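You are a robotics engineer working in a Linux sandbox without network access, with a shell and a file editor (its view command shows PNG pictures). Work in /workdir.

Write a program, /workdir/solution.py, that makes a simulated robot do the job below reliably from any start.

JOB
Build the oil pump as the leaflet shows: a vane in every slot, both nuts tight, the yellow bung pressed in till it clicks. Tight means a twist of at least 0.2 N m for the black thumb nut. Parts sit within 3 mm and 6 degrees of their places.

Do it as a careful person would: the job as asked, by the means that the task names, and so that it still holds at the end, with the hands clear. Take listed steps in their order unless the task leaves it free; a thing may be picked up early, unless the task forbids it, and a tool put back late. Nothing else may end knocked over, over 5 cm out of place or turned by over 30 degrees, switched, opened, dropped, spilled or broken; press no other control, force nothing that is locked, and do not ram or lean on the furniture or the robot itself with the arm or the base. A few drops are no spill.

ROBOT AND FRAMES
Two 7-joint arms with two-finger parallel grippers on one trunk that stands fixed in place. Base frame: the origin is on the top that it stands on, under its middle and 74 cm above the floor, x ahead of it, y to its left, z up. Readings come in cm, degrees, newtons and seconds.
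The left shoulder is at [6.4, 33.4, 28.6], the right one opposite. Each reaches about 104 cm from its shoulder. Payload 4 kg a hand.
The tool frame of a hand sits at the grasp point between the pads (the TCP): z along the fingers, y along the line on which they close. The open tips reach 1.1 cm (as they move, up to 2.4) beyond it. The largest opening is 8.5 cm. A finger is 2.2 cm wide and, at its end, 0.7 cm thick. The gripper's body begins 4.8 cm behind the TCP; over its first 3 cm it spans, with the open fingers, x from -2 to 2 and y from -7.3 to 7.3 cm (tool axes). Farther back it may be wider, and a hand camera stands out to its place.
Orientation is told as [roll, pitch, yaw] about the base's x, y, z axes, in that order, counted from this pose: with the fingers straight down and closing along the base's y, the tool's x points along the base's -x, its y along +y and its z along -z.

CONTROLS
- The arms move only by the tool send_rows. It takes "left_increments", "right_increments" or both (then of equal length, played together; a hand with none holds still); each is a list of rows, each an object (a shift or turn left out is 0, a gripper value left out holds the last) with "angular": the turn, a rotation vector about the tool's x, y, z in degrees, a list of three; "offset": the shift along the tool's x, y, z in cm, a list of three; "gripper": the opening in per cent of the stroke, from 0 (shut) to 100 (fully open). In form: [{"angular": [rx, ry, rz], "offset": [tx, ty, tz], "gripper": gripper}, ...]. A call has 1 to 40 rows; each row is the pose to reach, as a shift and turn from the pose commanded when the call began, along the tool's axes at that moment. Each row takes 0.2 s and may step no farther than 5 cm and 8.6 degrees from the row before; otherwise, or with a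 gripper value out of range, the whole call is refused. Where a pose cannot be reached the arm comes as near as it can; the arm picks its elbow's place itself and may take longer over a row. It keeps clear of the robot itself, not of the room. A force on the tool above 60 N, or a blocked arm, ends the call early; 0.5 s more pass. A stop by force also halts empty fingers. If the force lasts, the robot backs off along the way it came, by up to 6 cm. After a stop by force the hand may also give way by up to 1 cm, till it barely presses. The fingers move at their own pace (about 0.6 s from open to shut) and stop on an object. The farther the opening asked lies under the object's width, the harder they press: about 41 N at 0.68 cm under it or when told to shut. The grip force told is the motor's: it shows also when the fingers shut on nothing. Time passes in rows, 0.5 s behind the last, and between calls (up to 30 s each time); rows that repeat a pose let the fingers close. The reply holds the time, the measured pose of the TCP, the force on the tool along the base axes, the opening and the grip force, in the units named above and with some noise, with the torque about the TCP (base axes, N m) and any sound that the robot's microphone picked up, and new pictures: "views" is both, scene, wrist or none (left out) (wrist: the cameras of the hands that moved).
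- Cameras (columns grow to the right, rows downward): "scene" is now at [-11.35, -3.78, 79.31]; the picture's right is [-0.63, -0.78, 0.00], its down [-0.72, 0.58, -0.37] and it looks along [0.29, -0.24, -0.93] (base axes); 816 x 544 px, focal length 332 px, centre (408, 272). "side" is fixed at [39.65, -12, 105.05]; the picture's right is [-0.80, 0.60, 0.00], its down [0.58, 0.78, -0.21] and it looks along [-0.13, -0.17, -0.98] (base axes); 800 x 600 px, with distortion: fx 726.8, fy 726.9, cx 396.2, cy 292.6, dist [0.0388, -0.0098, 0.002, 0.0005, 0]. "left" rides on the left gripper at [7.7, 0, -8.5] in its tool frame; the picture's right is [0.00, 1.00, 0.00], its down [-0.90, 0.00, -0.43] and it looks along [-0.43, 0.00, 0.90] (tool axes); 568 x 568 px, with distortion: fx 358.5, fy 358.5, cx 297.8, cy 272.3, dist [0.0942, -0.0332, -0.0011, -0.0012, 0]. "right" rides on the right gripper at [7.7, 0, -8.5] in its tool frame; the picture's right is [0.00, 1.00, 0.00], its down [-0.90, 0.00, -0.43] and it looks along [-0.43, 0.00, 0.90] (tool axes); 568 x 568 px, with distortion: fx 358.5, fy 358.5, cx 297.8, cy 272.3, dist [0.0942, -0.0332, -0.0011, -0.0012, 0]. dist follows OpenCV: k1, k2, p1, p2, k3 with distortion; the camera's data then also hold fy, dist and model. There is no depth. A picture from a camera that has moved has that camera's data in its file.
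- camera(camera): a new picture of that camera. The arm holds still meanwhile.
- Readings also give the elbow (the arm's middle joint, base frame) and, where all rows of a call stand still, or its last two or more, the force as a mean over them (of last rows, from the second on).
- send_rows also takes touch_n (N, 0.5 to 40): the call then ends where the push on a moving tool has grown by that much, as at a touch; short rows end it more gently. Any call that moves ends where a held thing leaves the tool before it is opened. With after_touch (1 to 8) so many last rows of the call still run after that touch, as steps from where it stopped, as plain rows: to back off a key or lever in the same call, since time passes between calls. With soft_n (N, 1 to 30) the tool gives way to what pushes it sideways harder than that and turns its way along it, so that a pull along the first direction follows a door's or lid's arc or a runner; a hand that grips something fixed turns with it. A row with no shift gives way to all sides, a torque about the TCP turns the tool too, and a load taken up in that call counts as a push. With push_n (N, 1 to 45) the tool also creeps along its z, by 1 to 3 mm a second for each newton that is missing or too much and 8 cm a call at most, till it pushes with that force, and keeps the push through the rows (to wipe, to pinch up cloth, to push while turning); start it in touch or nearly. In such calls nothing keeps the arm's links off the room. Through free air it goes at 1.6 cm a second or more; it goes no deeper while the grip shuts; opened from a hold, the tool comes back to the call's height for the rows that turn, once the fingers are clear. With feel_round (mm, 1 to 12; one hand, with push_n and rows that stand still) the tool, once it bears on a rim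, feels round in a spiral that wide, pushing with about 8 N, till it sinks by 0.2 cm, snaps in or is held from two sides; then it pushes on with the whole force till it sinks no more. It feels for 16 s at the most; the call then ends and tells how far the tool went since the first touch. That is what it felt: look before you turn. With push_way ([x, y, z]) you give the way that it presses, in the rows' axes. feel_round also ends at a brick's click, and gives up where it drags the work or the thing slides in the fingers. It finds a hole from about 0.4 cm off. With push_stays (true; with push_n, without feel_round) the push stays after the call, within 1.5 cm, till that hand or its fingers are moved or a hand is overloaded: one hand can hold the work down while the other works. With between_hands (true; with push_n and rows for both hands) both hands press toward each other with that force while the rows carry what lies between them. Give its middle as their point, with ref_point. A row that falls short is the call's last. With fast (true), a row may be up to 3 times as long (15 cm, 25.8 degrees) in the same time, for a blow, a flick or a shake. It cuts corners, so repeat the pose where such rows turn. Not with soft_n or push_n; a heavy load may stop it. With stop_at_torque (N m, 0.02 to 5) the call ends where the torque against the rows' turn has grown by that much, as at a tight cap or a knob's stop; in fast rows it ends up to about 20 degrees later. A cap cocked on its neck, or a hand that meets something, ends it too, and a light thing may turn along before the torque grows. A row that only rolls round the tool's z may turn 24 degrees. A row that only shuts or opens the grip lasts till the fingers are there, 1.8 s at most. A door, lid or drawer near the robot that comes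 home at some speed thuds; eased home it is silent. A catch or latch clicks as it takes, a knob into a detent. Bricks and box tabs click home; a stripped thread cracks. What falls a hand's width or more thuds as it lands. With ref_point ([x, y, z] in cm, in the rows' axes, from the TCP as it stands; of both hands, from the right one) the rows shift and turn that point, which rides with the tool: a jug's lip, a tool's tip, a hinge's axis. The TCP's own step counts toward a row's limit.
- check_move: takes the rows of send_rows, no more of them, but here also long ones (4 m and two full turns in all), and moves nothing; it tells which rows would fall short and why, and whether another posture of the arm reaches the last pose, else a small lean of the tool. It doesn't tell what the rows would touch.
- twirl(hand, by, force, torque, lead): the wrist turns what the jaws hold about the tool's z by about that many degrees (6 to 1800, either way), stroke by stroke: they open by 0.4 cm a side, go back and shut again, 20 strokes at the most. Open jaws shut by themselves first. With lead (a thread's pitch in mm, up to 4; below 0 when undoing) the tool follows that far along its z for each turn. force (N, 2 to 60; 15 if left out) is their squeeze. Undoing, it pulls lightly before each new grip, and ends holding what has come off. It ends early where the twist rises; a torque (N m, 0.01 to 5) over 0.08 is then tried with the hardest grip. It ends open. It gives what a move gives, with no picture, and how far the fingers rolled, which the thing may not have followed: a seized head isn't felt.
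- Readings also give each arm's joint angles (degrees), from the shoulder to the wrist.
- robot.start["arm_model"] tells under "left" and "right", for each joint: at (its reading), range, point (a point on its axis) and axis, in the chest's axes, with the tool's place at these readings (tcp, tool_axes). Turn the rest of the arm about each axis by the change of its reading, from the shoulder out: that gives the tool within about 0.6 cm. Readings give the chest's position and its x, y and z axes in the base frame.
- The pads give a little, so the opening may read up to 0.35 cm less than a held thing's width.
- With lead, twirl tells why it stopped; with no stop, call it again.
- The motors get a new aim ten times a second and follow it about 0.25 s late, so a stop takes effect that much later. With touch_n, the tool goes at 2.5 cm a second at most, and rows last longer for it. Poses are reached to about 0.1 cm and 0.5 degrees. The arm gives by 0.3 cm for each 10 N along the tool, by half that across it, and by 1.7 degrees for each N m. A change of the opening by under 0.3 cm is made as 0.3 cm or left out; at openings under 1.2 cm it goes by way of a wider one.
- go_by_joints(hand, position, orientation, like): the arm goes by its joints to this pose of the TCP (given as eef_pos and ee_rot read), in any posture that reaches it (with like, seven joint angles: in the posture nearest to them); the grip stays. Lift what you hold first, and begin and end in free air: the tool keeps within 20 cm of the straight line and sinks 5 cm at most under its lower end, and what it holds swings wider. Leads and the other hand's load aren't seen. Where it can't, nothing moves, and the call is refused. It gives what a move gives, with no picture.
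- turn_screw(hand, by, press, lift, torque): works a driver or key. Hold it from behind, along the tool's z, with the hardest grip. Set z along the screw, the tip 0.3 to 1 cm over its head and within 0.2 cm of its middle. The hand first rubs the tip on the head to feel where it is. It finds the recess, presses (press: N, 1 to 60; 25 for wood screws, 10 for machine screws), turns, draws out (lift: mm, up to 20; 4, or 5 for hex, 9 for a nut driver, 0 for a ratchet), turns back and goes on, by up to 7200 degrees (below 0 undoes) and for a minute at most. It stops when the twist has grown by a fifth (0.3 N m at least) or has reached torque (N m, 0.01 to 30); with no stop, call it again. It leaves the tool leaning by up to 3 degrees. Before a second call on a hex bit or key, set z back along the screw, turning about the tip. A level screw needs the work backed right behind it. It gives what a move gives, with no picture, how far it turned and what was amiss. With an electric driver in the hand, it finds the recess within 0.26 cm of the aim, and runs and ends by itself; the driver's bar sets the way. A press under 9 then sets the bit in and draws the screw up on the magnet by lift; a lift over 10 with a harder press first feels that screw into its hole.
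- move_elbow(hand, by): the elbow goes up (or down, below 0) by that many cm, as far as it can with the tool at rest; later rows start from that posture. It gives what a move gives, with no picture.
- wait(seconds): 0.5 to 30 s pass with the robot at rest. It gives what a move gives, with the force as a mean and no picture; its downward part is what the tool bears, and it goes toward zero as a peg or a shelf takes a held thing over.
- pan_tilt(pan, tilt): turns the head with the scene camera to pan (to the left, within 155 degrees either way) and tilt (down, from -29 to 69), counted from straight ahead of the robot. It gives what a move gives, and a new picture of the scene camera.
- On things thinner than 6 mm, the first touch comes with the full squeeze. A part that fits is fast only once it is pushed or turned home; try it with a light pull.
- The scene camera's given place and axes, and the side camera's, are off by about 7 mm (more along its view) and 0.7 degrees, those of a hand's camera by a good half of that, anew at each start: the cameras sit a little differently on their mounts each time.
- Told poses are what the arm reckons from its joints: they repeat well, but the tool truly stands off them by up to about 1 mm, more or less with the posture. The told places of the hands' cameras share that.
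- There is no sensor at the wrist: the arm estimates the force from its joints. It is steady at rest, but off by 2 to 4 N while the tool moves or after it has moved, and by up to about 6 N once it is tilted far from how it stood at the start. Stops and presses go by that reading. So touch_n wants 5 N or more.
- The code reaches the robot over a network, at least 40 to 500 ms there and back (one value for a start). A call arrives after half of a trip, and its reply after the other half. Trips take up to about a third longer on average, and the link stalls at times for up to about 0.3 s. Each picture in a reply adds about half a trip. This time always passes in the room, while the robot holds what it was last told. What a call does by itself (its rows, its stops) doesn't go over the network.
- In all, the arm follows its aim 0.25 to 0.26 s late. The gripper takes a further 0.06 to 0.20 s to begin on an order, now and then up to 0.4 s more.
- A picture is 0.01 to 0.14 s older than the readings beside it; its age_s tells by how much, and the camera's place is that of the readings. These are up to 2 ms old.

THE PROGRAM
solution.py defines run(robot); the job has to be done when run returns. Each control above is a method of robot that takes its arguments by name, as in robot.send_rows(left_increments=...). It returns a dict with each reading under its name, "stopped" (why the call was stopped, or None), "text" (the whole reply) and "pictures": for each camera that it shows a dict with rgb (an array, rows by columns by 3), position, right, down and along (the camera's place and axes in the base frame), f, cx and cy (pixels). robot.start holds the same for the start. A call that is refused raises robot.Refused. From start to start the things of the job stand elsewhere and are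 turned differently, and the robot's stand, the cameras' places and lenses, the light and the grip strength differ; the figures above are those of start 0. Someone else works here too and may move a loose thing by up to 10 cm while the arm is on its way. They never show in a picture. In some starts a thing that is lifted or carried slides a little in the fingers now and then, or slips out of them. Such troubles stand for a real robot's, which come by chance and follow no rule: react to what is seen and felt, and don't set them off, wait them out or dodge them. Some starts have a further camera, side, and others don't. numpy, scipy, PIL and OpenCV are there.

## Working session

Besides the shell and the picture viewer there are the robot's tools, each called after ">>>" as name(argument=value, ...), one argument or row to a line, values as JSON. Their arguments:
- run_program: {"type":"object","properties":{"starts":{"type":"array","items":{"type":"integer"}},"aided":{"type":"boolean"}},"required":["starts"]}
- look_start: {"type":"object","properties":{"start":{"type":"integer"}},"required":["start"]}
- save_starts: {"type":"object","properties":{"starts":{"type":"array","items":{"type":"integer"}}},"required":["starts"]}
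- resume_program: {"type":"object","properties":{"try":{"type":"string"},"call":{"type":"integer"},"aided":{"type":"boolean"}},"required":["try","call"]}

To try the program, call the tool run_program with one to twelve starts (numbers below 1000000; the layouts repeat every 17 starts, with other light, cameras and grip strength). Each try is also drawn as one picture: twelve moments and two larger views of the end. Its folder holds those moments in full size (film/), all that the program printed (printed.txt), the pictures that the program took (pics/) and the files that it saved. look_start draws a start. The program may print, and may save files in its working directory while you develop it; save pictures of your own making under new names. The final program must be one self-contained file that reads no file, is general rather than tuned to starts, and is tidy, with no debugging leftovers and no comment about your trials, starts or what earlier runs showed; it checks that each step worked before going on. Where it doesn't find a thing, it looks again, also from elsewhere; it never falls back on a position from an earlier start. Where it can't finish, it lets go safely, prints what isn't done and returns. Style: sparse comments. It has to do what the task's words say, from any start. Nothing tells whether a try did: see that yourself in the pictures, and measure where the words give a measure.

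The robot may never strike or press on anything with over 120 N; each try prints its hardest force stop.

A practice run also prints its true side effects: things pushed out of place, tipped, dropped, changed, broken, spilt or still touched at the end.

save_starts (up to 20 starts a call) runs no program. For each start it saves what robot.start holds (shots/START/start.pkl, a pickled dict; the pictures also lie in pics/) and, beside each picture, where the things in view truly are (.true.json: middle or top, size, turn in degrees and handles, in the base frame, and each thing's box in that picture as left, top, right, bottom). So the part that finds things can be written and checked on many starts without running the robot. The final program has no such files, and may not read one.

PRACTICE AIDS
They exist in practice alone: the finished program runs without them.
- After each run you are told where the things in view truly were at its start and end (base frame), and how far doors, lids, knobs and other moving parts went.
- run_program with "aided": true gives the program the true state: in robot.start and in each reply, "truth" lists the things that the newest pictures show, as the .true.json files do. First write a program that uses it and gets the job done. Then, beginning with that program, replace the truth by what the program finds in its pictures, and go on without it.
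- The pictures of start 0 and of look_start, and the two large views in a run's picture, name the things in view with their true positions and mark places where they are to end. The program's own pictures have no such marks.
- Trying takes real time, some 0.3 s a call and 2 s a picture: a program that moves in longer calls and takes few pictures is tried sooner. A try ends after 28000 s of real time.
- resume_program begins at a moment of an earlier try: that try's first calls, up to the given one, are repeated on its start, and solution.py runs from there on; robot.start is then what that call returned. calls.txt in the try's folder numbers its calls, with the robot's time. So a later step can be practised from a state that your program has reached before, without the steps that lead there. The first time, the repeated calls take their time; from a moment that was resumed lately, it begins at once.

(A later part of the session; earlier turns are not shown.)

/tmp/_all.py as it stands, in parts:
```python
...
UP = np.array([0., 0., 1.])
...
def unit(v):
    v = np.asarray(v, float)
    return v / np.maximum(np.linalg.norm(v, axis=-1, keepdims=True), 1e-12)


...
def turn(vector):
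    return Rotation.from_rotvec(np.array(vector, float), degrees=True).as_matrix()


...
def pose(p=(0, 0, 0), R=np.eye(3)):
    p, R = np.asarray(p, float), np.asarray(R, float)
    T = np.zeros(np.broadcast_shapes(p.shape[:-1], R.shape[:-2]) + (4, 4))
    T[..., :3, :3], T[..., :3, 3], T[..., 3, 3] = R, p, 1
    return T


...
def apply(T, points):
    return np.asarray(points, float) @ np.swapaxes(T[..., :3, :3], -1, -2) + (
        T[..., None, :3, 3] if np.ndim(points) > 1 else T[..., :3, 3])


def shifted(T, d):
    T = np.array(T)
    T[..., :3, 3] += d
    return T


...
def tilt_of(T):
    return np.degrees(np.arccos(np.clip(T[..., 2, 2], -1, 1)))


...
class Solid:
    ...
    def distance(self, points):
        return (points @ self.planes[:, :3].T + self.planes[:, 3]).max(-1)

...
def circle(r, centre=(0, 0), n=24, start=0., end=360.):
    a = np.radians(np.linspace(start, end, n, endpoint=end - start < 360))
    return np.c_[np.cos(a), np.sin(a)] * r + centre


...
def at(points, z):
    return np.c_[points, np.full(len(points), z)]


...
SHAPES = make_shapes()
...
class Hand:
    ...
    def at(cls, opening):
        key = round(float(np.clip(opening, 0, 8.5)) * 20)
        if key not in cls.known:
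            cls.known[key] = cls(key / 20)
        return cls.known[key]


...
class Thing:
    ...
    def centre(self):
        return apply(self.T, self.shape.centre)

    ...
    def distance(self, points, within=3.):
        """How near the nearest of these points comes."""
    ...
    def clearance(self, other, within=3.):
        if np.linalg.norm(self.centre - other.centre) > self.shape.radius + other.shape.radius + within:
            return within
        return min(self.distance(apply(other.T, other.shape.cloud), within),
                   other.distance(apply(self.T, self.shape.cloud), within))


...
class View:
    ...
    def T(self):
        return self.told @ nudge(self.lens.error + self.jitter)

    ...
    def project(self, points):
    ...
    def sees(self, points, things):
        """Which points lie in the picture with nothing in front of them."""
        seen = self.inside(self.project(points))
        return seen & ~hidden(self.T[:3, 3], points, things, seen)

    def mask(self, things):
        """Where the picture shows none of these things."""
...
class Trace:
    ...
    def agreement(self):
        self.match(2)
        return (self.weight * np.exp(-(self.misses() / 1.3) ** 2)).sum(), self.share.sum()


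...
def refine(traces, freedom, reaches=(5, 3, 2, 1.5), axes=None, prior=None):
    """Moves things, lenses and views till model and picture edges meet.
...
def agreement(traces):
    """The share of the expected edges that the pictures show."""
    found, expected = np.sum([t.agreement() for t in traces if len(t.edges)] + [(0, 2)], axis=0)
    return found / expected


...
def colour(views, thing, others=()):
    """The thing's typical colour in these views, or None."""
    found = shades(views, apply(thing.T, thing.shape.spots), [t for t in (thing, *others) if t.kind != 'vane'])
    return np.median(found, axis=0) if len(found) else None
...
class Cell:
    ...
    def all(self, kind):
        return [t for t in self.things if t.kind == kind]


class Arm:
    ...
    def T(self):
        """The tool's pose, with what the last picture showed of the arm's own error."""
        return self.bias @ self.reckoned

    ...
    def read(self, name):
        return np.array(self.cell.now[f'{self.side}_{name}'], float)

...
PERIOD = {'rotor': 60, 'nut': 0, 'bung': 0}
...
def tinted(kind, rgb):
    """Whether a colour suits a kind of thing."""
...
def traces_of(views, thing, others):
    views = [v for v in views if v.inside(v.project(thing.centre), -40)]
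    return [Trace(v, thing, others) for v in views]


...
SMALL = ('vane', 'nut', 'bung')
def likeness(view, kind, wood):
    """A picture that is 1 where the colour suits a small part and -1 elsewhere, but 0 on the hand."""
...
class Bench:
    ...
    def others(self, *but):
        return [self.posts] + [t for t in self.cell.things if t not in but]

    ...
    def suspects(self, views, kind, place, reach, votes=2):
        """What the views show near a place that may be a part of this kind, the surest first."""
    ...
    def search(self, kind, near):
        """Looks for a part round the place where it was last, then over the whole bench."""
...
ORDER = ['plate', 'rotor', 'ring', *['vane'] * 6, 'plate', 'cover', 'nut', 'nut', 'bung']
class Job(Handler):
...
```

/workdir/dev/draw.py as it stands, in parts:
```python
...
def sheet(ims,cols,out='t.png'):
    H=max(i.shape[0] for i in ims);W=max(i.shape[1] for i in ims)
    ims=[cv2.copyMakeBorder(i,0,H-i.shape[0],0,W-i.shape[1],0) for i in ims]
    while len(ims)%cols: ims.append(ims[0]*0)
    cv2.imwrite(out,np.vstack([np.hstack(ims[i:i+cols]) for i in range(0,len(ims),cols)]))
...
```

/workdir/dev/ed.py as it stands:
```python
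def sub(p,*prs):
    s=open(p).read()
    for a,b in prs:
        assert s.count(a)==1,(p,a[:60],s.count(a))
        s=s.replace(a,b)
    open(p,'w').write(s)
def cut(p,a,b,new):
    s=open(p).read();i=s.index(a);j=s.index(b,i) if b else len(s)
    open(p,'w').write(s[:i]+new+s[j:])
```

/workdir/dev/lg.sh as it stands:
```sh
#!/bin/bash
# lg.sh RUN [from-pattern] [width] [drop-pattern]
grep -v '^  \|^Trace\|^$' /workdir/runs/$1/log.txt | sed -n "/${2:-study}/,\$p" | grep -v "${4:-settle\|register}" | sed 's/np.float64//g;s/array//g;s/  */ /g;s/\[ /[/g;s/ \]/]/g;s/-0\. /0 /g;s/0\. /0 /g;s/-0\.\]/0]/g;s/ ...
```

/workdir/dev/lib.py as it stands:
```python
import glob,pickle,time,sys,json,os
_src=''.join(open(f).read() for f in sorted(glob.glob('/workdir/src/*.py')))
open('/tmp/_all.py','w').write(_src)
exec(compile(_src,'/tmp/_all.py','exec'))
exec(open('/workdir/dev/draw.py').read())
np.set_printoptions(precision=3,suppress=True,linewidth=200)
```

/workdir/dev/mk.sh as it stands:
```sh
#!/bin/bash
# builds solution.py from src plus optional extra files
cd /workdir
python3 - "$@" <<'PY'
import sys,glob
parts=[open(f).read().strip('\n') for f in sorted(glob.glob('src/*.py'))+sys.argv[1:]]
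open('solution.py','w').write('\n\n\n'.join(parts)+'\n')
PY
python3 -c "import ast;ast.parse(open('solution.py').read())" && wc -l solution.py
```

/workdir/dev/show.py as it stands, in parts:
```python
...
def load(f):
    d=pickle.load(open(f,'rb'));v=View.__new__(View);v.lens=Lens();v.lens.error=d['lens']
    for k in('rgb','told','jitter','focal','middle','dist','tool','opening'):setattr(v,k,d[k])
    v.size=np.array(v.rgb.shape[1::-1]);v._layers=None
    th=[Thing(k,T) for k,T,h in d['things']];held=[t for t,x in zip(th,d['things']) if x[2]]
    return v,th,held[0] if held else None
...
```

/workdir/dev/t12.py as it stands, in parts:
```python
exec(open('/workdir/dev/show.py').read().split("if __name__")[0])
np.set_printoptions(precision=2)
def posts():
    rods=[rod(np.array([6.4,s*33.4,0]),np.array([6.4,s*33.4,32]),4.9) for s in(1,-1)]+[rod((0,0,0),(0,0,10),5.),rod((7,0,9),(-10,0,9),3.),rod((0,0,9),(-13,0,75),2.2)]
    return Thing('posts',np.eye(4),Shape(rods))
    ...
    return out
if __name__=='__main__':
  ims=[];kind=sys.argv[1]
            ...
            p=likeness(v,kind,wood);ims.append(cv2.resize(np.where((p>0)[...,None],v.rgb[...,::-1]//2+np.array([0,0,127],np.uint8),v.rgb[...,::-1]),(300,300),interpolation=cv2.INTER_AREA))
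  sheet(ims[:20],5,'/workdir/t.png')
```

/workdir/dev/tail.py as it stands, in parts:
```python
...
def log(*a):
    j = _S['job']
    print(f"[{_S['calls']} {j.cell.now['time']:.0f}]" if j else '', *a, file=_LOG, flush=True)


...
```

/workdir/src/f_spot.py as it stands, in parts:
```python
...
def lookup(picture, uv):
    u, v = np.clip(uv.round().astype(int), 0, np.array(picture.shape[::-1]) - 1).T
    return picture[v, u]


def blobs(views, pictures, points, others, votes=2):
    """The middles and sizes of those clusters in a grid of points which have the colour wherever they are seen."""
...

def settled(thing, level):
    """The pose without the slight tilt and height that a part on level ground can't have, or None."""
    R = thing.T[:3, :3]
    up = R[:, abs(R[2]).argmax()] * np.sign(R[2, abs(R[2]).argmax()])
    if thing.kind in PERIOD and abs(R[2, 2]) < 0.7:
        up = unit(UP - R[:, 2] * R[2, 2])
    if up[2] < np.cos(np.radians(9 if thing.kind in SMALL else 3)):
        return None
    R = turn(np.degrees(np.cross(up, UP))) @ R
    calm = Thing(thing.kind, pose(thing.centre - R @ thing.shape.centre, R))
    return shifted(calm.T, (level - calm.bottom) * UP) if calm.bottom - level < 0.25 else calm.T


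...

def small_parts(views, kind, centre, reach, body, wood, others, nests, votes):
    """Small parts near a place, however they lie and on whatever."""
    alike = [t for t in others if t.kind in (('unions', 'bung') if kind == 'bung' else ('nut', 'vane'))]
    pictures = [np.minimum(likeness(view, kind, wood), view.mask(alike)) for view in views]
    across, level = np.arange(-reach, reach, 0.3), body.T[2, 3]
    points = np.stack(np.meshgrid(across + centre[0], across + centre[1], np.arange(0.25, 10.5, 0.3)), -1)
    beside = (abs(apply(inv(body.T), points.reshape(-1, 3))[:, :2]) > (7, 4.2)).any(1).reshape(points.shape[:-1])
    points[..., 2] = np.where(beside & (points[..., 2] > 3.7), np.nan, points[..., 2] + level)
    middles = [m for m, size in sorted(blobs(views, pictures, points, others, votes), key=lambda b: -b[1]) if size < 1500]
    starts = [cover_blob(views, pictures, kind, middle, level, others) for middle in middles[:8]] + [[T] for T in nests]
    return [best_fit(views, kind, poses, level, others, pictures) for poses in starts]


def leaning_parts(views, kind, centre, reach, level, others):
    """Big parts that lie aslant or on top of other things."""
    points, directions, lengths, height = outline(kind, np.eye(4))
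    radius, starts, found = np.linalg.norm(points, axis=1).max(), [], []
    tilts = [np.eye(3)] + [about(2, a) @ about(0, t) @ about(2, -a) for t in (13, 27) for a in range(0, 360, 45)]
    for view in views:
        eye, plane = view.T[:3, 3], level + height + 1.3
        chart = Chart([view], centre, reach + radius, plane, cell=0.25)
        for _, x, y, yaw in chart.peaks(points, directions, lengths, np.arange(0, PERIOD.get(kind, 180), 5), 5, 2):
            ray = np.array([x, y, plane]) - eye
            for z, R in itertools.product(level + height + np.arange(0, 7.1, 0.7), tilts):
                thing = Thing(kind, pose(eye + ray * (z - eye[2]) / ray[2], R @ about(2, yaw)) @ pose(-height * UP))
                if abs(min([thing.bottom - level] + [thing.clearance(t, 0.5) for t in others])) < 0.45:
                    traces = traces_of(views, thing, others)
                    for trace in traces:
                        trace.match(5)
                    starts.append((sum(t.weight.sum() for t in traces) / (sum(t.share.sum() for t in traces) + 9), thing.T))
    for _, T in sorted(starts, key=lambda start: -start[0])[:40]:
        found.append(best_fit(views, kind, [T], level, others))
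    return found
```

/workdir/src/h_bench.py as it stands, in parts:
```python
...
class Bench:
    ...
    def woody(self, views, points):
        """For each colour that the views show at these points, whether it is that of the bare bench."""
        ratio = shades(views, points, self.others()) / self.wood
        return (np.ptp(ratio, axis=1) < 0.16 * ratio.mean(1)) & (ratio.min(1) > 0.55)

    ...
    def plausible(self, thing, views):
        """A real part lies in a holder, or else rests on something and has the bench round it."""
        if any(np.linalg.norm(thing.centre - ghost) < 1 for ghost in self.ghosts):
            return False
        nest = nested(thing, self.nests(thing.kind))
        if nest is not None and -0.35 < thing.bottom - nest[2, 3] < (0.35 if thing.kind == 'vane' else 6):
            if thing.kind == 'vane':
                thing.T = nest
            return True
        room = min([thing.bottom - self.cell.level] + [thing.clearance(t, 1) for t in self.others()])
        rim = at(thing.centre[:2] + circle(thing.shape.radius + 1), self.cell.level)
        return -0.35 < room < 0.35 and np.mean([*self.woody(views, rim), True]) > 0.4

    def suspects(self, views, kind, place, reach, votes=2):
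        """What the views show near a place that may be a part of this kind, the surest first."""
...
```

```bash
cd /workdir; dev/lg.sh 022_start0 study 200 'settle\|register\|checkpoint' | head -24;  echo; dev/lg.sh 022_start3 study 230 'settle\|register\|checkpoint\|held \|sight\|recover' | head -120
```

```text
25 study [16.57 -35.97 .02] 89.69 [-.3 -.26 .16 .14 -.18 .15] [20.66 -35.99 1.77]
25 plan plate final cost 5.3 lean 45 drop .89 open 6.80 cpu 1
27 confirm 11 plate True .9 [-.03 .15 .03 .01 .01 -.18]
32 held plate 5.37 40.8 [0.06 0 .01 0 -.08 .]
34 CHAOS plate [10.73 -60.85 9.11]
34 !! add Lost the plate chaos
34 ** recover the plate chaos
41 suspects [12, 13, 14] [11. -61.] [(([20.1, -62.5, 2.3]), 0, (0.57)), (([20.1, -62.5, 2.4]), 0, (0.57)), (([20.1, -62.5, 2.3]), 0, (0.57))] cpu 11 [([7.7, -61.0, 1.3], 22)]
48 suspects [15, 16, 17] [20 -63.] [(([20.2, -62.5, 2.2]), 0, (0.65)), (([20.2, -62.5, 2.3]), 0, (0.65)), (([20.2, -62.5, 2.3]), 0, (0.65))] cpu 12 [([7.7, -61.0, 1.3], 22)]
48 found plate [20.18 -62.5 2.25] 0 .65 TRUE [-.18 0 -.05] tilt 0 vs 0 yaw -0
48 plan NONE plate [20.15 -62.62 2.21] 0
51 confirm 18 plate True .75 [-.03 .09 .06 -.03 -.07 .28]
51 drag False
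52 relay False
52 drag False
52 !! add Trouble no way to grip the plate
52 ** recover no way to grip the plate
52 plan NONE plate [20.12 -62.53 2.27] 0
55 confirm 19 plate True .7 [0.04 .07 -.02 -.01 0 -.03]
55 drag False
56 relay False
56 drag False
56 !! add Trouble no way to grip the plate
56 ** recover no way to grip the plate

26 study [18.61 51.01 -.12] 90.02 [0 .09 .37 .07 .15 -.28] [14.51 51.01 1.63]
26 plan plate final cost 2.5 lean 10 drop .39 open 6.80 cpu 0
31 confirm 11 plate True .76 [-.15 -.15 .03 -.07 .01 .37]
41 hold 12 .89 [0.02 0 .04 -.26 .2 .1] TRUE [-.01 -.02 .05] tilt 1 vs 0 yaw 0
43 lower .01 [0.3 -.2 -2.3]
47 plan rotor final cost 3.3 lean 35 drop .00 open 5.36 cpu 1
50 confirm 14 rotor True .61 [-.13 -.02 .05 0 0 -.74]
57 CHAOS rotor [10.27 45.25 7.81]
57 !! add Lost the rotor chaos
69 suspects [15, 16, 17] [10 45.] [(([9.4, 44.9, 1.1]), 0, (0.68))] cpu 1 [([9.3, 44.9, 1.2], 0)]
77 suspects [18, 19, 20] [9. 45.] [(([9.4, 44.9, 1.1]), 0, (0.62))] cpu 1 [([9.3, 44.9, 1.2], 0)]
77 found rotor [9.36 44.92 1.08] 0 .62 TRUE [-.06 -.02 .12] tilt 0 vs 0 yaw 30
77 plan rotor final cost 3.0 lean 30 drop .00 open 5.36 cpu 2
80 confirm 21 rotor True .75 [-.01 .01 .01 -.02 .01 .19]
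89 hold 22 .6 [-.02 -.04 .01 .23 .36 .88] TRUE [-.04 0 .12] tilt 0 vs 1 yaw -30
91 lower .0 [-.1 1.1 -.9]
95 plan ring final cost 1.3 lean 15 drop .00 open 6.80 cpu 0
100 confirm 24 ring True .6 [-.06 -.11 .04 -.05 -.01 .14]
107 CHAOS ring [4.5 69.54 7.78]
107 !! add Lost the ring chaos
114 suspects [25, 26, 27] [5. 70.] [(([4.3, 69.6, 1.1]), 0, (0.65))] cpu 1 [([4.2, 69.6, 1.2], 0)]
121 suspects [28, 29, 30] [4. 70.] [(([4.2, 69.6, 1.1]), 0, (0.55)), (([4.2, 69.6, 1.1]), 0, (0.55)), (([4.2, 69.6, 1.1]), 0, (0.55))] cpu 6 [([4.2, 69.6, 1.2], 0)]
121 found ring [4.24 69.64 1.07] 0 .55 TRUE [-.04 -.04 .13] tilt 0 vs 0 yaw -0
121 plan ring final cost 1.3 lean 15 drop .00 open 6.80 cpu 0
123 confirm 31 ring True .56 [0.09 -.04 .04 -.04 0 -.06]
132 hold 32 .82 [-.03 0 .01 0 -.34 .07] TRUE [-.08 -.01 .04] tilt 0 vs 1 yaw -0
134 lower .01 [0.2 1.8 -4.3]
138 plan vane final cost 6.4 lean 25 drop 1.41 open 1.90 cpu 5
141 confirm 34 vane True .52 [-.06 .23 .01 0 0 -.21]
148 CHAOS vane [16.46 23.43 5.29]
148 !! add Lost the vane chaos
153 !! travel Trouble no free way for the arm
167 suspects [37, 38, 39, 40, 41, 42] [18. 37.] [] cpu 13 [([16.4, 22.9, 2.6], 0)]
176 suspects [43, 44, 45] [30 23.] [] cpu 1 [([16.4, 22.9, 2.6], 0)]
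183 suspects [46, 47, 48] [23. 36.] [(([16.6, 22.8, 2.5]), 0, (0.49))] cpu 7 [([16.4, 22.9, 2.6], 0)]
188 !! travel Trouble no free way for the arm
189 !! close_views Trouble no place to look from
192 !! travel Trouble no free way for the arm
201 suspects [52, 53, 54] [9. 11.] [(([16.3, 23. , 2.3]), 0, (0.39))] cpu 4 [([16.4, 22.9, 2.6], 0)]
204 !! travel Trouble no free way for the arm
211 suspects [56, 57, 58] [23. 11.] [(([16.5, 22.9, 2.5]), 0, (0.45))] cpu 2 [([16.4, 22.9, 2.6], 0)]
220 suspects [59, 60, 61] [16. 23.] [(([16.4, 23. , 2.6]), 0, (0.34))] cpu 1 [([16.4, 22.9, 2.6], 0)]
220 found vane [16.44 22.97 2.55] 0 .34 TRUE [-.04 -.07 .05] tilt 0 vs 0 yaw -0
220 plan vane final cost 6.3 lean 30 drop 1.35 open 1.90 cpu 3
222 confirm 62 vane True .72 [0 -.07 -.01 .01 .01 .48]
235 hold 63 .44 [0.03 0 .01 0 .05 0] TRUE [-.06 .02 .11] tilt 0 vs 0 yaw -0
237 lower .01 [0.3 -1.8 .8]
241 plan vane final cost 6.9 lean 35 drop 1.43 open 1.90 cpu 4
245 confirm 65 vane True .78 [0.04 -.05 .01 .01 .01 .2]
254 hold 66 .24 [0.05 0 .04 0 -.02 .] TRUE [0 -.05 .18] tilt 1 vs 0 yaw 1
256 lower -.03 [-2.8 -.5 .2]
260 plan vane final cost 5.3 lean 15 drop 1.23 open 1.90 cpu 3
264 confirm 68 vane True .48 [-.14 .18 .01 0 0 .13]
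271 CHAOS vane [22.89 24.74 7.91]
271 !! add Lost the vane chaos
278 suspects [69, 70, 71] [23. 25.] [] cpu 2 [([23.3, 23.9, 2.6], 0)]
291 suspects [72, 73, 74, 75, 76, 77] [21. 38.] [] cpu 13 [([23.3, 23.9, 2.6], 0)]
303 suspects [78, 79, 80] [37. 25.] [(([23.4, 23.7, 2.3]), 0, (0.44))] cpu 3 [([23.3, 23.9, 2.6], 0)]
311 suspects [81, 82, 83] [23. 24.] [(([23.2, 23.8, 2.5]), 0, (0.32))] cpu 1 [([23.3, 23.9, 2.6], 0)]
323 suspects [84, 85, 86] [30 37.] [] cpu 6 [([23.3, 23.9, 2.6], 0)]
334 suspects [87, 88, 89] [16. 37.] [] cpu 6 [([23.3, 23.9, 2.6], 0)]
343 suspects [90, 91, 92] [9. 25.] [] cpu 2 [([23.3, 23.9, 2.6], 0)]
355 suspects [93, 94, 95] [16. 13.] [(([21.3, 17.4, .4]), 90, (0.26))] cpu 6 [([23.3, 23.9, 2.6], 0)]
363 suspects [96, 97, 98] [21. 17.] [] cpu 1 [([23.3, 23.9, 2.6], 0)]
370 suspects [99, 100, 101] [30 13.] [] cpu 2 [([23.3, 23.9, 2.6], 0)]
370 !! search Missing no vane is to be seen
370 plan vane final cost 5.3 lean 15 drop 1.23 open 1.90 cpu 2
372 confirm 102 vane True .48 [0.04 -.04 .02 .01 0 .57]
382 hold 103 .39 [0.03 0 .04 0 -.04 0] TRUE [-.03 -.04 .13] tilt 1 vs 0 yaw -0
384 lower -.02 [-.4 -.4 -.9]
388 plan vane final cost 5.9 lean 20 drop 1.33 open 1.90 cpu 3
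392 confirm 105 vane True .65 [0.01 -.05 0 .01 0 .67]
399 CHAOS vane [22.67 34.37 8.05]
399 !! add Lost the vane chaos
408 suspects [106, 107, 108] [23. 34.] [(([20.4, 33.9, .1]), 90, (0.62)), (([23.2, 22.7, 1.5]), 90, (0.47))] cpu 7 [([20.3, 33.9, .3], 90), ([23.2, 22.7, 1.7], 90)]
416 suspects [109, 110, 111] [20 34.] [(([20.3, 33.9, .1]), 90, (0.53))] cpu 1 [([20.3, 33.9, .3], 90), ([23.2, 22.7, 1.7], 90)]
416 found vane [20.35 33.92 .12] 90 .53 TRUE [-.05 -.02 .18] tilt 90 vs 90 yaw -0
416 plan vane final cost 5.5 lean 30 drop 1.50 open 1.90 cpu 0
418 confirm 112 vane True .83 [0.04 .02 .01 0 .01 -.48]
426 hold 113 .5 [0.05 0 .03 0 .03 0] TRUE [-.02 0 .15] tilt 1 vs 0 yaw -0
428 lower -.01 [-1. 1.5 .5]
432 plan vane STOP cost 7.5 lean 25 drop .00 open 2.46 cpu 5
437 confirm 115 vane True .48 [0.02 .03 .02 0 0 1.]
444 CHAOS vane [20.84 34.72 4.03]
444 !! add Lost the vane chaos
453 suspects [116, 117, 118] [21. 35.] [(([23.5, 34.4, .1]), 90, (0.56)), (([23.3, 22.7, 1.6]), 92, (0.43))] cpu 7 [([23.4, 34.3, .3], 90), ([23.2, 22.7, 1.7], 90)]
460 suspects [119, 120, 121] [24. 34.] [(([23.5, 34.2, .2]), 90, (0.58))] cpu 1 [([23.4, 34.3, .3], 90), ([23.2, 22.7, 1.7], 90)]
460 found vane [23.52 34.2 .16] 90 .58 TRUE [-.12 .1 .14] tilt 90 vs 90 yaw -0
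460 plan vane STOP cost 10.1 lean 50 drop .00 open 2.46 cpu 1
464 confirm 122 vane True .49 [-.15 .17 .01 0 0 -.28]
475 hold 123 .48 [0.07 0 .04 0 0 0] TRUE [0.04 -.01 .05] tilt 179 vs 0 yaw 0
477 lower .12 [0.7 -.8 1.9]
479 plan vane final cost 4.1 lean -5 drop 1.50 open 1.90 cpu 0
483 confirm 124 vane True .81 [0.07 -.19 -.01 0 0 -.03]
493 hold 125 .23 [-.03 0 -.03 0 .01 0] TRUE [-.07 .07 .17] tilt 180 vs 0 yaw -0
497 lower -.0 [-1.6 -.1 1.4]
508 suspects [127, 128, 129] [21. 35.] [(([30.5, 44.9, 2.7]), 90, (0.25))] cpu 6 [([23.2, 22.7, 1.7], 90)]
516 suspects [130, 131, 132] [31. 45.] [] cpu 2 [([23.2, 22.7, 1.7], 90)]
529 suspects [133, 134, 135, 136, 137, 138] [20 43.] [(([31.4, 49.7, 2.4]), 90, (0.33))] cpu 12 [([23.2, 22.7, 1.7], 90)]
540 suspects [139, 140, 141] [31. 50.] [] cpu 2 [([23.2, 22.7, 1.7], 90)]
551 suspects [142, 143, 144] [35. 35.] [] cpu 1 [([23.2, 22.7, 1.7], 90)]
561 suspects [145, 146, 147] [28. 47.] [] cpu 7 [([23.2, 22.7, 1.7], 90)]
569 suspects [148, 149, 150] [14. 47.] [] cpu 7 [([23.2, 22.7, 1.7], 90)]
570 !! close_views Trouble no place to look from
573 !! travel Trouble no free way for the arm
582 suspects [152, 153, 154] [28. 23.] [] cpu 1 [([23.2, 22.7, 1.7], 90)]
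582 !! search Missing no vane is to be seen
591 suspects [155, 156, 157] [21. 35.] [(([23.4, 22.8, 1.2]), 90, (0.32))] cpu 5 [([23.2, 22.7, 1.7], 90)]
599 suspects [158, 159, 160] [23. 23.] [(([23.2, 22.6, 1.5]), 79, (0.37))] cpu 1 [([23.2, 22.7, 1.7], 90)]
599 found vane [23.15 22.59 1.46] 79 .37 TRUE [0.05 .11 .24] tilt 90 vs 79 yaw 1
599 plan vane STOP cost 7.2 lean 21 drop .00 open 2.46 cpu 4
601 confirm 161 vane True .6 [0.15 .02 .02 0 0 -.31]
608 hold 162 .24 [0.02 0 .01 0 -.01 .] TRUE [-.05 .11 .24] tilt 80 vs 90 yaw -1
610 lower .14 [0.8 -.4 3.7]
612 plan vane STOP cost 9.4 lean -35 drop .00 open 2.46 cpu 1
615 confirm 163 vane True .56 [-.09 .21 -.01 0 0 -.79]
622 CHAOS vane [32.86 22.64 6.04]
622 !! add Lost the vane chaos
629 suspects [164, 165, 166] [33. 23.] [] cpu 2 [([31.2, 21.1, .6], 90)]
642 suspects [167, 168, 169, 170, 171, 172] [26. 37.] [] cpu 12 [([31.2, 21.1, .6], 90)]
```

```bash
cd /workdir; cat dev/show.py | head -30; cat > dev/t13.py <<'E'
# offline search test: t13.py [-p] run_start:n-m ...   (truth from the last snapshot)
exec(open('/workdir/dev/t12.py').read().split("\nif __name__")[0])
def bench(run,ns):
    L=[load(sorted(glob.glob(f'{run}/v{n:03d}_*.pkl'))[-1]) for n in ns];views=[l[0] for l in L];th=L[-1][1]
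    j=Job.__new__(Job);j.cell=type('C',(),{})();j.cell.things=th;j.cell.all=lambda k:[t for t in th if t.kind==k]
    j.posts=posts();j.body=j.cell.all('body')[0];j.cell.level=j.body.T[2,3];j.ghosts=[]
    j.fitted=[t for t in th if t.kind in ORDER and np.linalg.norm((t.T-j.body.T)[:2,3])<4.5 and t.T[2,3]>2.5]
    import pickle as pk
    st=sorted(glob.glob(run+'/state*.pkl'))[0]
    class U(pk.Unpickler):
        def persistent_load(s,p): return globals().get(p[1]) if p[0]=='class' else SHAPES.get(p[1]) if p[0]=='shape' else None
    if run not in WOOD: WOOD[run]=U(open(st,'rb')).load()[0].wood
    j.wood=WOOD[run]
    tr=[]
    for n in ns:
        t=pickle.load(open(sorted(glob.glob(f'{run}/v{n:03d}_*.pkl'))[-1],'rb')).get('truth') or []
        for x in (t['things'] if isinstance(t,dict) else t):
            if not any(np.allclose(x['centre'],y['centre']) for y in tr): tr.append(x)
    return j,views,tr
WOOD={}
def cases(run):
    out=[];kind=None
    for l in open(run+'/log.txt'):
        m=re.search(r'recover the (\w+)|search Missing no (\w+)|checkpoint \d+ (\w+)',l)
        if m: kind=m.group(1) or m.group(2) or m.group(3)
        m=re.search(r'suspects \[([\d, ]+)\] \[ *([-\d.]+) +([-\d.]+) *\]',l)
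        if m: out.append((kind,[int(x) for x in m.group(1).split(',')],np.array([float(m.group(2)),float(m.group(3)),0])))
    return out
if __name__=='__main__':
  ims=[];args=sys.argv[1:];pic='-p' in args;kinds=[a for a in args if a in ORDER];only=[int(a) for a in args if a.isdigit()];part=[a for a in args if '/' in a]
  for run in [r for a in args if '_' in a for r in sorted(glob.glob(f'/workdir/runs/{a.replace("_","_start")}'))]:
    for i,(kind,ns,c) in enumerate(cases(run)):
        if kinds and kind not in kinds or only and ns[0] not in only or part and i%int(part[0][2:])!=int(part[0][0]): continue
        j,views,tr=bench(run,ns);tr=[x for x in tr if kind in x['name'] and all(np.linalg.norm(x['centre']-t.centre)>.7 for t in j.cell.all(kind))]
        reach=36 if len(ns)>3 else 13 if np.linalg.norm(views[0].T[:3,3]-c)>22 else 3
        tr=[x for x in tr if np.abs(np.array(x['centre'])-c)[:2].max()<reach]
        if reach==3 and tr: c=np.array(tr[0]['centre'])
        t0=time.time();r=j.suspects(views,kind,c,reach,1 if len(ns)>3 else 2)
        hit=lambda t:min([np.linalg.norm(t.centre-x['centre']) for x in tr]+[9])
        print(run[-11:].replace('start',''),ns[0],kind,f'r{reach} {time.time()-t0:.0f}s',' '.join(f"{'HIT' if hit(t)<.8 else 'ghost'+str(t.centre.round(1))}{t.score:.2f}"+(f'/{hit(t):.2f}/t{tilt_of(t.T):.0f}' if hit(t)<.8 else '') for t in r[:4]),
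              *[f"MISS{x['centre']}t{x['tilt']}" for x in tr if all(np.linalg.norm(t.centre-x['centre'])>.8 for t in r)],flush=True)
        for v in views[:3] if pic and tr else ():
            uv=v.project(np.array(tr[0]['centre']));h=(3.5 if kind in SMALL else 9)*v.focal[0]/np.linalg.norm(tr[0]['centre']-v.T[:3,3]);k=100/h;M=np.array([[k,0,100-k*uv[0]],[0,k,100-k*uv[1]]])
            ims.append(cv2.warpAffine(v.rgb[...,::-1],M,(200,200),flags=cv2.INTER_CUBIC));cv2.putText(ims[-1],str(ns[0]),(3,14),0,.5,(0,0,255),2)
            if kind in SMALL: ims.append(cv2.warpAffine(cv2.cvtColor((127+127*np.minimum(likeness(v,kind,j.wood),v.mask([t for t in j.others() if t.kind in('nut','vane')]))).astype(np.uint8),8),M,(200,200)))
  if ims: sheet(ims[:36],6,'/workdir/t.png')
E
python3 dev/t13.py -p 022_3 69 81 164 59 127; dev/lg.sh 022_start3 '642\] *susp\|^\[642' 200 'settle\|register\|checkpoint\|held \|sight\|recover' | cut -c1-150 | head -5
```

```text
exec(open('/workdir/dev/lib.py').read())
def load(f):
    d=pickle.load(open(f,'rb'));v=View.__new__(View);v.lens=Lens();v.lens.error=d['lens']
    for k in('rgb','told','jitter','focal','middle','dist','tool','opening'):setattr(v,k,d[k])
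    v.size=np.array(v.rgb.shape[1::-1]);v._layers=None
    th=[Thing(k,T) for k,T,h in d['things']];held=[t for t,x in zip(th,d['things']) if x[2]]
    return v,th,held[0] if held else None
if __name__=='__main__':
    run,k,r,cols=sys.argv[1],float(sys.argv[2]),int(sys.argv[3]),int(sys.argv[4]);ims=[]
    for n in sys.argv[5:]:
        plain=n.endswith('p');f=sorted(glob.glob(f'/workdir/runs/{run}/v{int(n.rstrip("p")):03d}_*.pkl'))[-1];v,th,held=load(f)
        c=held.centre if held else apply(v.tool,[0,0,2])-2.5*UP
        im=draw(v,[] if plain else [t for t in th if t.kind not in('stand','leaflet','unions') and np.linalg.norm(t.centre-c)<12],th,k=k,crop=(c,r))
        cv2.putText(im,os.path.basename(f)[:-4],(3,16),0,.55,(0,0,255),2);ims.append(im)
    sheet(ims,cols,'/workdir/t.png')
/022_3 59 vane r3 1s HIT0.33/0.15/t0
/022_3 69 vane r13 4s ghost[17.4 14.5  0.4]0.28 MISS[23.3, 23.9, 2.6]t0
/022_3 81 vane r3 1s HIT0.32/0.16/t0
/022_3 127 vane r13 7s ghost[30.5 44.9  2.7]0.26 MISS[23.2, 22.7, 1.7]t90
/022_3 164 vane r13 2s  MISS[31.2, 21.1, 0.6]t90
642 suspects [167, 168, 169, 170, 171, 172] [26. 37.] [] cpu 12 [([31.2, 21.1, .6], 90)]
652 suspects [173, 174, 175] [47. 23.] [] cpu 1 [([31.2, 21.1, .6], 90)]
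662 suspects [176, 177, 178] [40 35.] [(([31.4, 21. , .5]), 90, (0.4))] cpu 2 [([31.2, 21.1, .6], 90)]
671 suspects [179, 180, 181] [31. 21.] [(([31.2, 21.1, .5]), 79, (0.28))] cpu 1 [([31.2, 21.1, .6], 90)]
680 suspects [182, 183, 184] [26. 35.] [] cpu 6 [([31.2, 21.1, .6], 90)]
```

View /workdir/t.png

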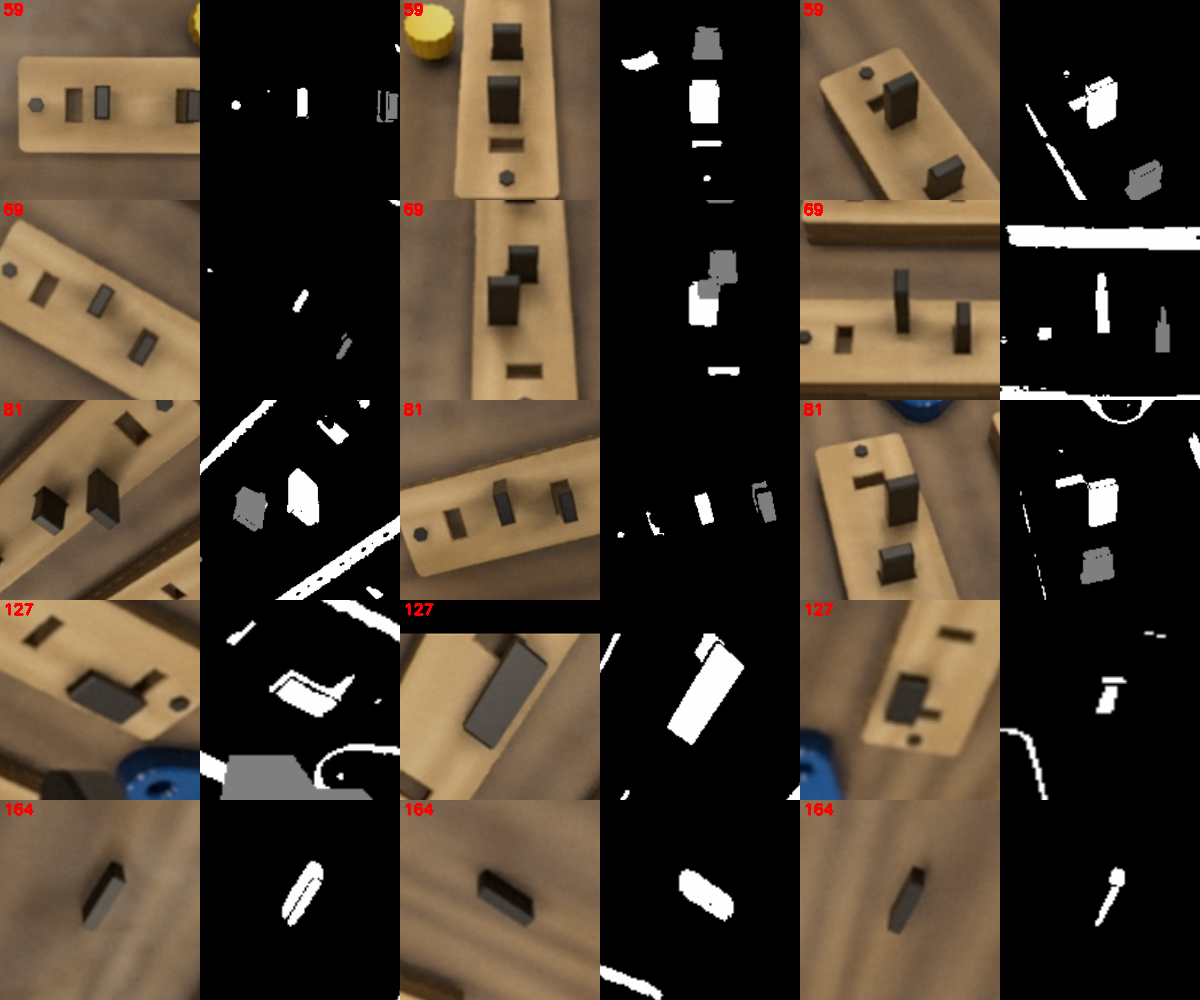

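```bash
cd /workdir; python3 - <<'E'
exec(open('dev/ed.py').read())
p='src/f_spot.py'
cut(p,'def settled(','def small_parts(','''def support(thing, level, others):
    """How far a thing is from the bench or the nearest other thing."""
    return min([thing.bottom - level] + [thing.clearance(t, 1) for t in others])


def settled(thing, level, others):
    """The pose in which a part lies flat on what is under it, or None if it is far from that."""
    R = thing.T[:3, :3]
    up = R[:, abs(R[2]).argmax()] * np.sign(R[2, abs(R[2]).argmax()])
    if thing.kind in PERIOD and abs(R[2, 2]) < 0.7:
        up = unit(UP - R[:, 2] * R[2, 2])
    if up[2] < np.cos(np.radians(25 if thing.kind in SMALL else 4)):
        return None
    R = turn(np.degrees(np.cross(up, UP))) @ R
    calm = Thing(thing.kind, pose(thing.centre - R @ thing.shape.centre, R))
    floors = [level] + [t.T[2, 3] + solid.high[2] for t in others if calm.clearance(t) < 0.5 for solid in t.shape.solids]
    drop = min(calm.bottom - np.array(floors), key=abs)
    return shifted(calm.T, -drop * UP) if abs(drop) < 0.45 else calm.T


def appraise(views, thing, others, pictures):
    """How well a thing suits the edges and colours of the views, each of which may be a little off."""
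    traces, fill = [], [np.zeros(0)]
    for view, picture in itertools.zip_longest(views, pictures):
        copy = Thing(thing.kind, thing.T)
        refine(traces_of([view], copy, others), {copy: (0.1, 0.1, 0.1, 0.3, 0.3, 0.3)}, (3, 1.5))
        traces += traces_of([view], copy, others)
        if pictures:
            inner = apply(copy.T, 0.7 * copy.shape.cloud + 0.3 * copy.shape.centre)
            fill.append(lookup(picture, view.project(inner[view.sees(inner, others)])))
    fill = np.concatenate(fill)
    if pictures:
        return agreement(traces) * min(1, 0.15 + fill.sum() / (abs(fill).sum() + 5))
    return agreement(traces) * tinted(thing.kind, colour(views, thing, others))


def best_fit(views, kind, poses, level, others, pictures=()):
    """The part that best suits the views when it is fitted from each of these poses, or None."""
    found = []
    for T in poses:
        thing = Thing(kind, T)
        reaches, play = ((4, 2.5), 0.3) if kind in SMALL else ((10, 6, 4, 2.5), 1)
        refine(traces_of(views, thing, others), {thing: (play, play, play, 12, 12, 12)}, reaches)
        calm = Thing(kind, settled(thing, level, others))
        thing.score = appraise(views, thing, others, pictures)
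        found.append((thing.score, thing))
        if calm.T is not None:
            refine(traces_of(views, calm, others), {calm: (0.3, 0.3, 0.01, 0.05, 0.05, 8)}, (4, 2.5))
            calm.score = appraise(views, calm, others, pictures)
            found.append((calm.score + 0.07 * (abs(support(calm, level, others)) < 0.1), calm))
    return max(found, key=lambda pair: pair[0])[1] if found else None


''')
sub(p,("""    middles = [m for m, size in sorted(blobs(views, pictures, points, others, votes), key=lambda b: -b[1]) if size < 1500]
""","""    spread = [cv2.dilate(picture, np.ones((3, 3), np.uint8)) for picture in pictures]
    middles = [m for m, size in sorted(blobs(views, spread, points, others, votes), key=lambda b: -b[1]) if size < 1500]
"""),("abs(min([thing.bottom - level] + [thing.clearance(t, 0.5) for t in others])) < 0.45:","abs(support(thing, level, others)) < 0.45 and not coincides(thing, others):"),
("def settled(","""def coincides(thing, others):
    return any(t.distance(thing.centre[None]) < -0.1 for t in others)


def settled("""))
sub('src/h_bench.py',("""        room = min([thing.bottom - self.cell.level] + [thing.clearance(t, 1) for t in self.others()])
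        rim = at(thing.centre[:2] + circle(thing.shape.radius + 1), self.cell.level)
        return -0.35 < room < 0.35 and np.mean([*self.woody(views, rim), True]) > 0.4
""","""        rim = at(thing.centre[:2] + circle(thing.shape.radius + 1), self.cell.level)
        return (abs(support(thing, self.cell.level, self.others())) < 0.35 and not coincides(thing, self.others())
                and np.mean([*self.woody(views, rim), True]) > 0.4)
"""))
E
dev/mk.sh; (python3 dev/t13.py 022_0 022_3 0/2 > /tmp/l1.txt 2>&1 &  python3 dev/t13.py 022_0 022_3 1/2 > /tmp/l2.txt 2>&1; wait); cat /tmp/l1.txt /tmp/l2.txt | sort -k1,1 -k2n | grep "HIT\|MISS\|ghost\|Error\|line" | cut -c2-150
```

```text
2376 solution.py
022_0 12 plate r13 12s HIT0.60/0.18/t22 HIT0.60/0.15/t22 HIT0.60/0.15/t22 HIT0.60/0.15/t22
022_0 15 plate r13 13s HIT0.43/0.28/t23 ghost[ 20.1 -62.7   2.7]0.39
022_3 15 rotor r13 1s HIT0.68/0.15/t0
022_3 18 rotor r3 1s HIT0.62/0.14/t0
022_3 25 ring r13 1s HIT0.65/0.13/t0
022_3 28 ring r3 7s HIT0.63/0.13/t0 HIT0.63/0.13/t0 HIT0.63/0.13/t0 HIT0.55/0.14/t0
022_3 37 vane r36 16s  MISS[16.4, 22.9, 2.6]t0
022_3 46 vane r13 9s ghost[16.6 22.8  2.4]0.65
022_3 52 vane r13 7s HIT0.47/0.21/t180
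022_3 56 vane r13 6s HIT0.54/0.09/t1
022_3 59 vane r3 1s HIT0.50/0.24/t0
022_3 69 vane r13 7s HIT0.26/0.19/t0
022_3 72 vane r36 15s  MISS[23.3, 23.9, 2.6]t0
022_3 78 vane r13 4s ghost[23.4 23.7  2.4]0.44
022_3 81 vane r3 3s HIT0.37/0.18/t0
022_3 84 vane r13 7s ghost[23.3 23.9  2.5]0.55 ghost[30.9 47.9  2.8]0.28
022_3 87 vane r13 9s ghost[23.3 24.   2.4]0.56
022_3 93 vane r13 7s  MISS[23.3, 23.9, 2.6]t0
022_3 96 vane r3 3s ghost[23.8 19.5  0.4]0.25
022_3 99 vane r13 4s  MISS[23.3, 23.9, 2.6]t0
022_3 106 vane r13 8s HIT0.68/0.15/t90 HIT0.68/0.19/t90
022_3 109 vane r3 2s HIT0.59/0.18/t90
022_3 116 vane r13 8s HIT0.67/0.17/t90 HIT0.67/0.22/t90
022_3 119 vane r3 1s HIT0.62/0.22/t90
022_3 127 vane r13 9s  MISS[23.2, 22.7, 1.7]t90
022_3 133 vane r36 16s  MISS[23.2, 22.7, 1.7]t90
022_3 142 vane r13 5s  MISS[23.2, 22.7, 1.7]t90
022_3 152 vane r13 5s HIT0.75/0.15/t90
022_3 155 vane r13 7s HIT0.49/0.16/t90
022_3 158 vane r3 2s HIT0.64/0.15/t90
022_3 164 vane r13 3s HIT0.36/0.25/t90
022_3 167 vane r36 16s  MISS[31.2, 21.1, 0.6]t90
022_3 176 vane r13 2s ghost[31.4 21.   0.4]0.43
022_3 179 vane r3 1s HIT0.30/0.33/t90
022_3 182 vane r13 9s ghost[31.4 21.   0.4]0.36
022_3 185 vane r13 8s HIT0.33/0.19/t90
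022_3 188 vane r13 8s HIT0.46/0.33/t93
022_3 191 vane r13 1s HIT0.40/0.26/t90
022_3 194 vane r13 3s  MISS[31.2, 21.1, 0.6]t90
022_3 197 vane r36 14s ghost[35.8 39.5  2.2]0.30 MISS[31.2, 21.1, 0.6]t90
022_3 212 vane r13 4s ghost[30.6 44.7  2. ]0.37 ghost[31.2 20.9  0.4]0.31
022_3 218 vane r3 1s HIT0.69/0.23/t90
022_3 224 vane r13 7s HIT0.68/0.19/t90
022_3 227 vane r13 7s HIT0.39/0.19/t90
022_3 230 vane r13 3s HIT0.77/0.26/t90
```

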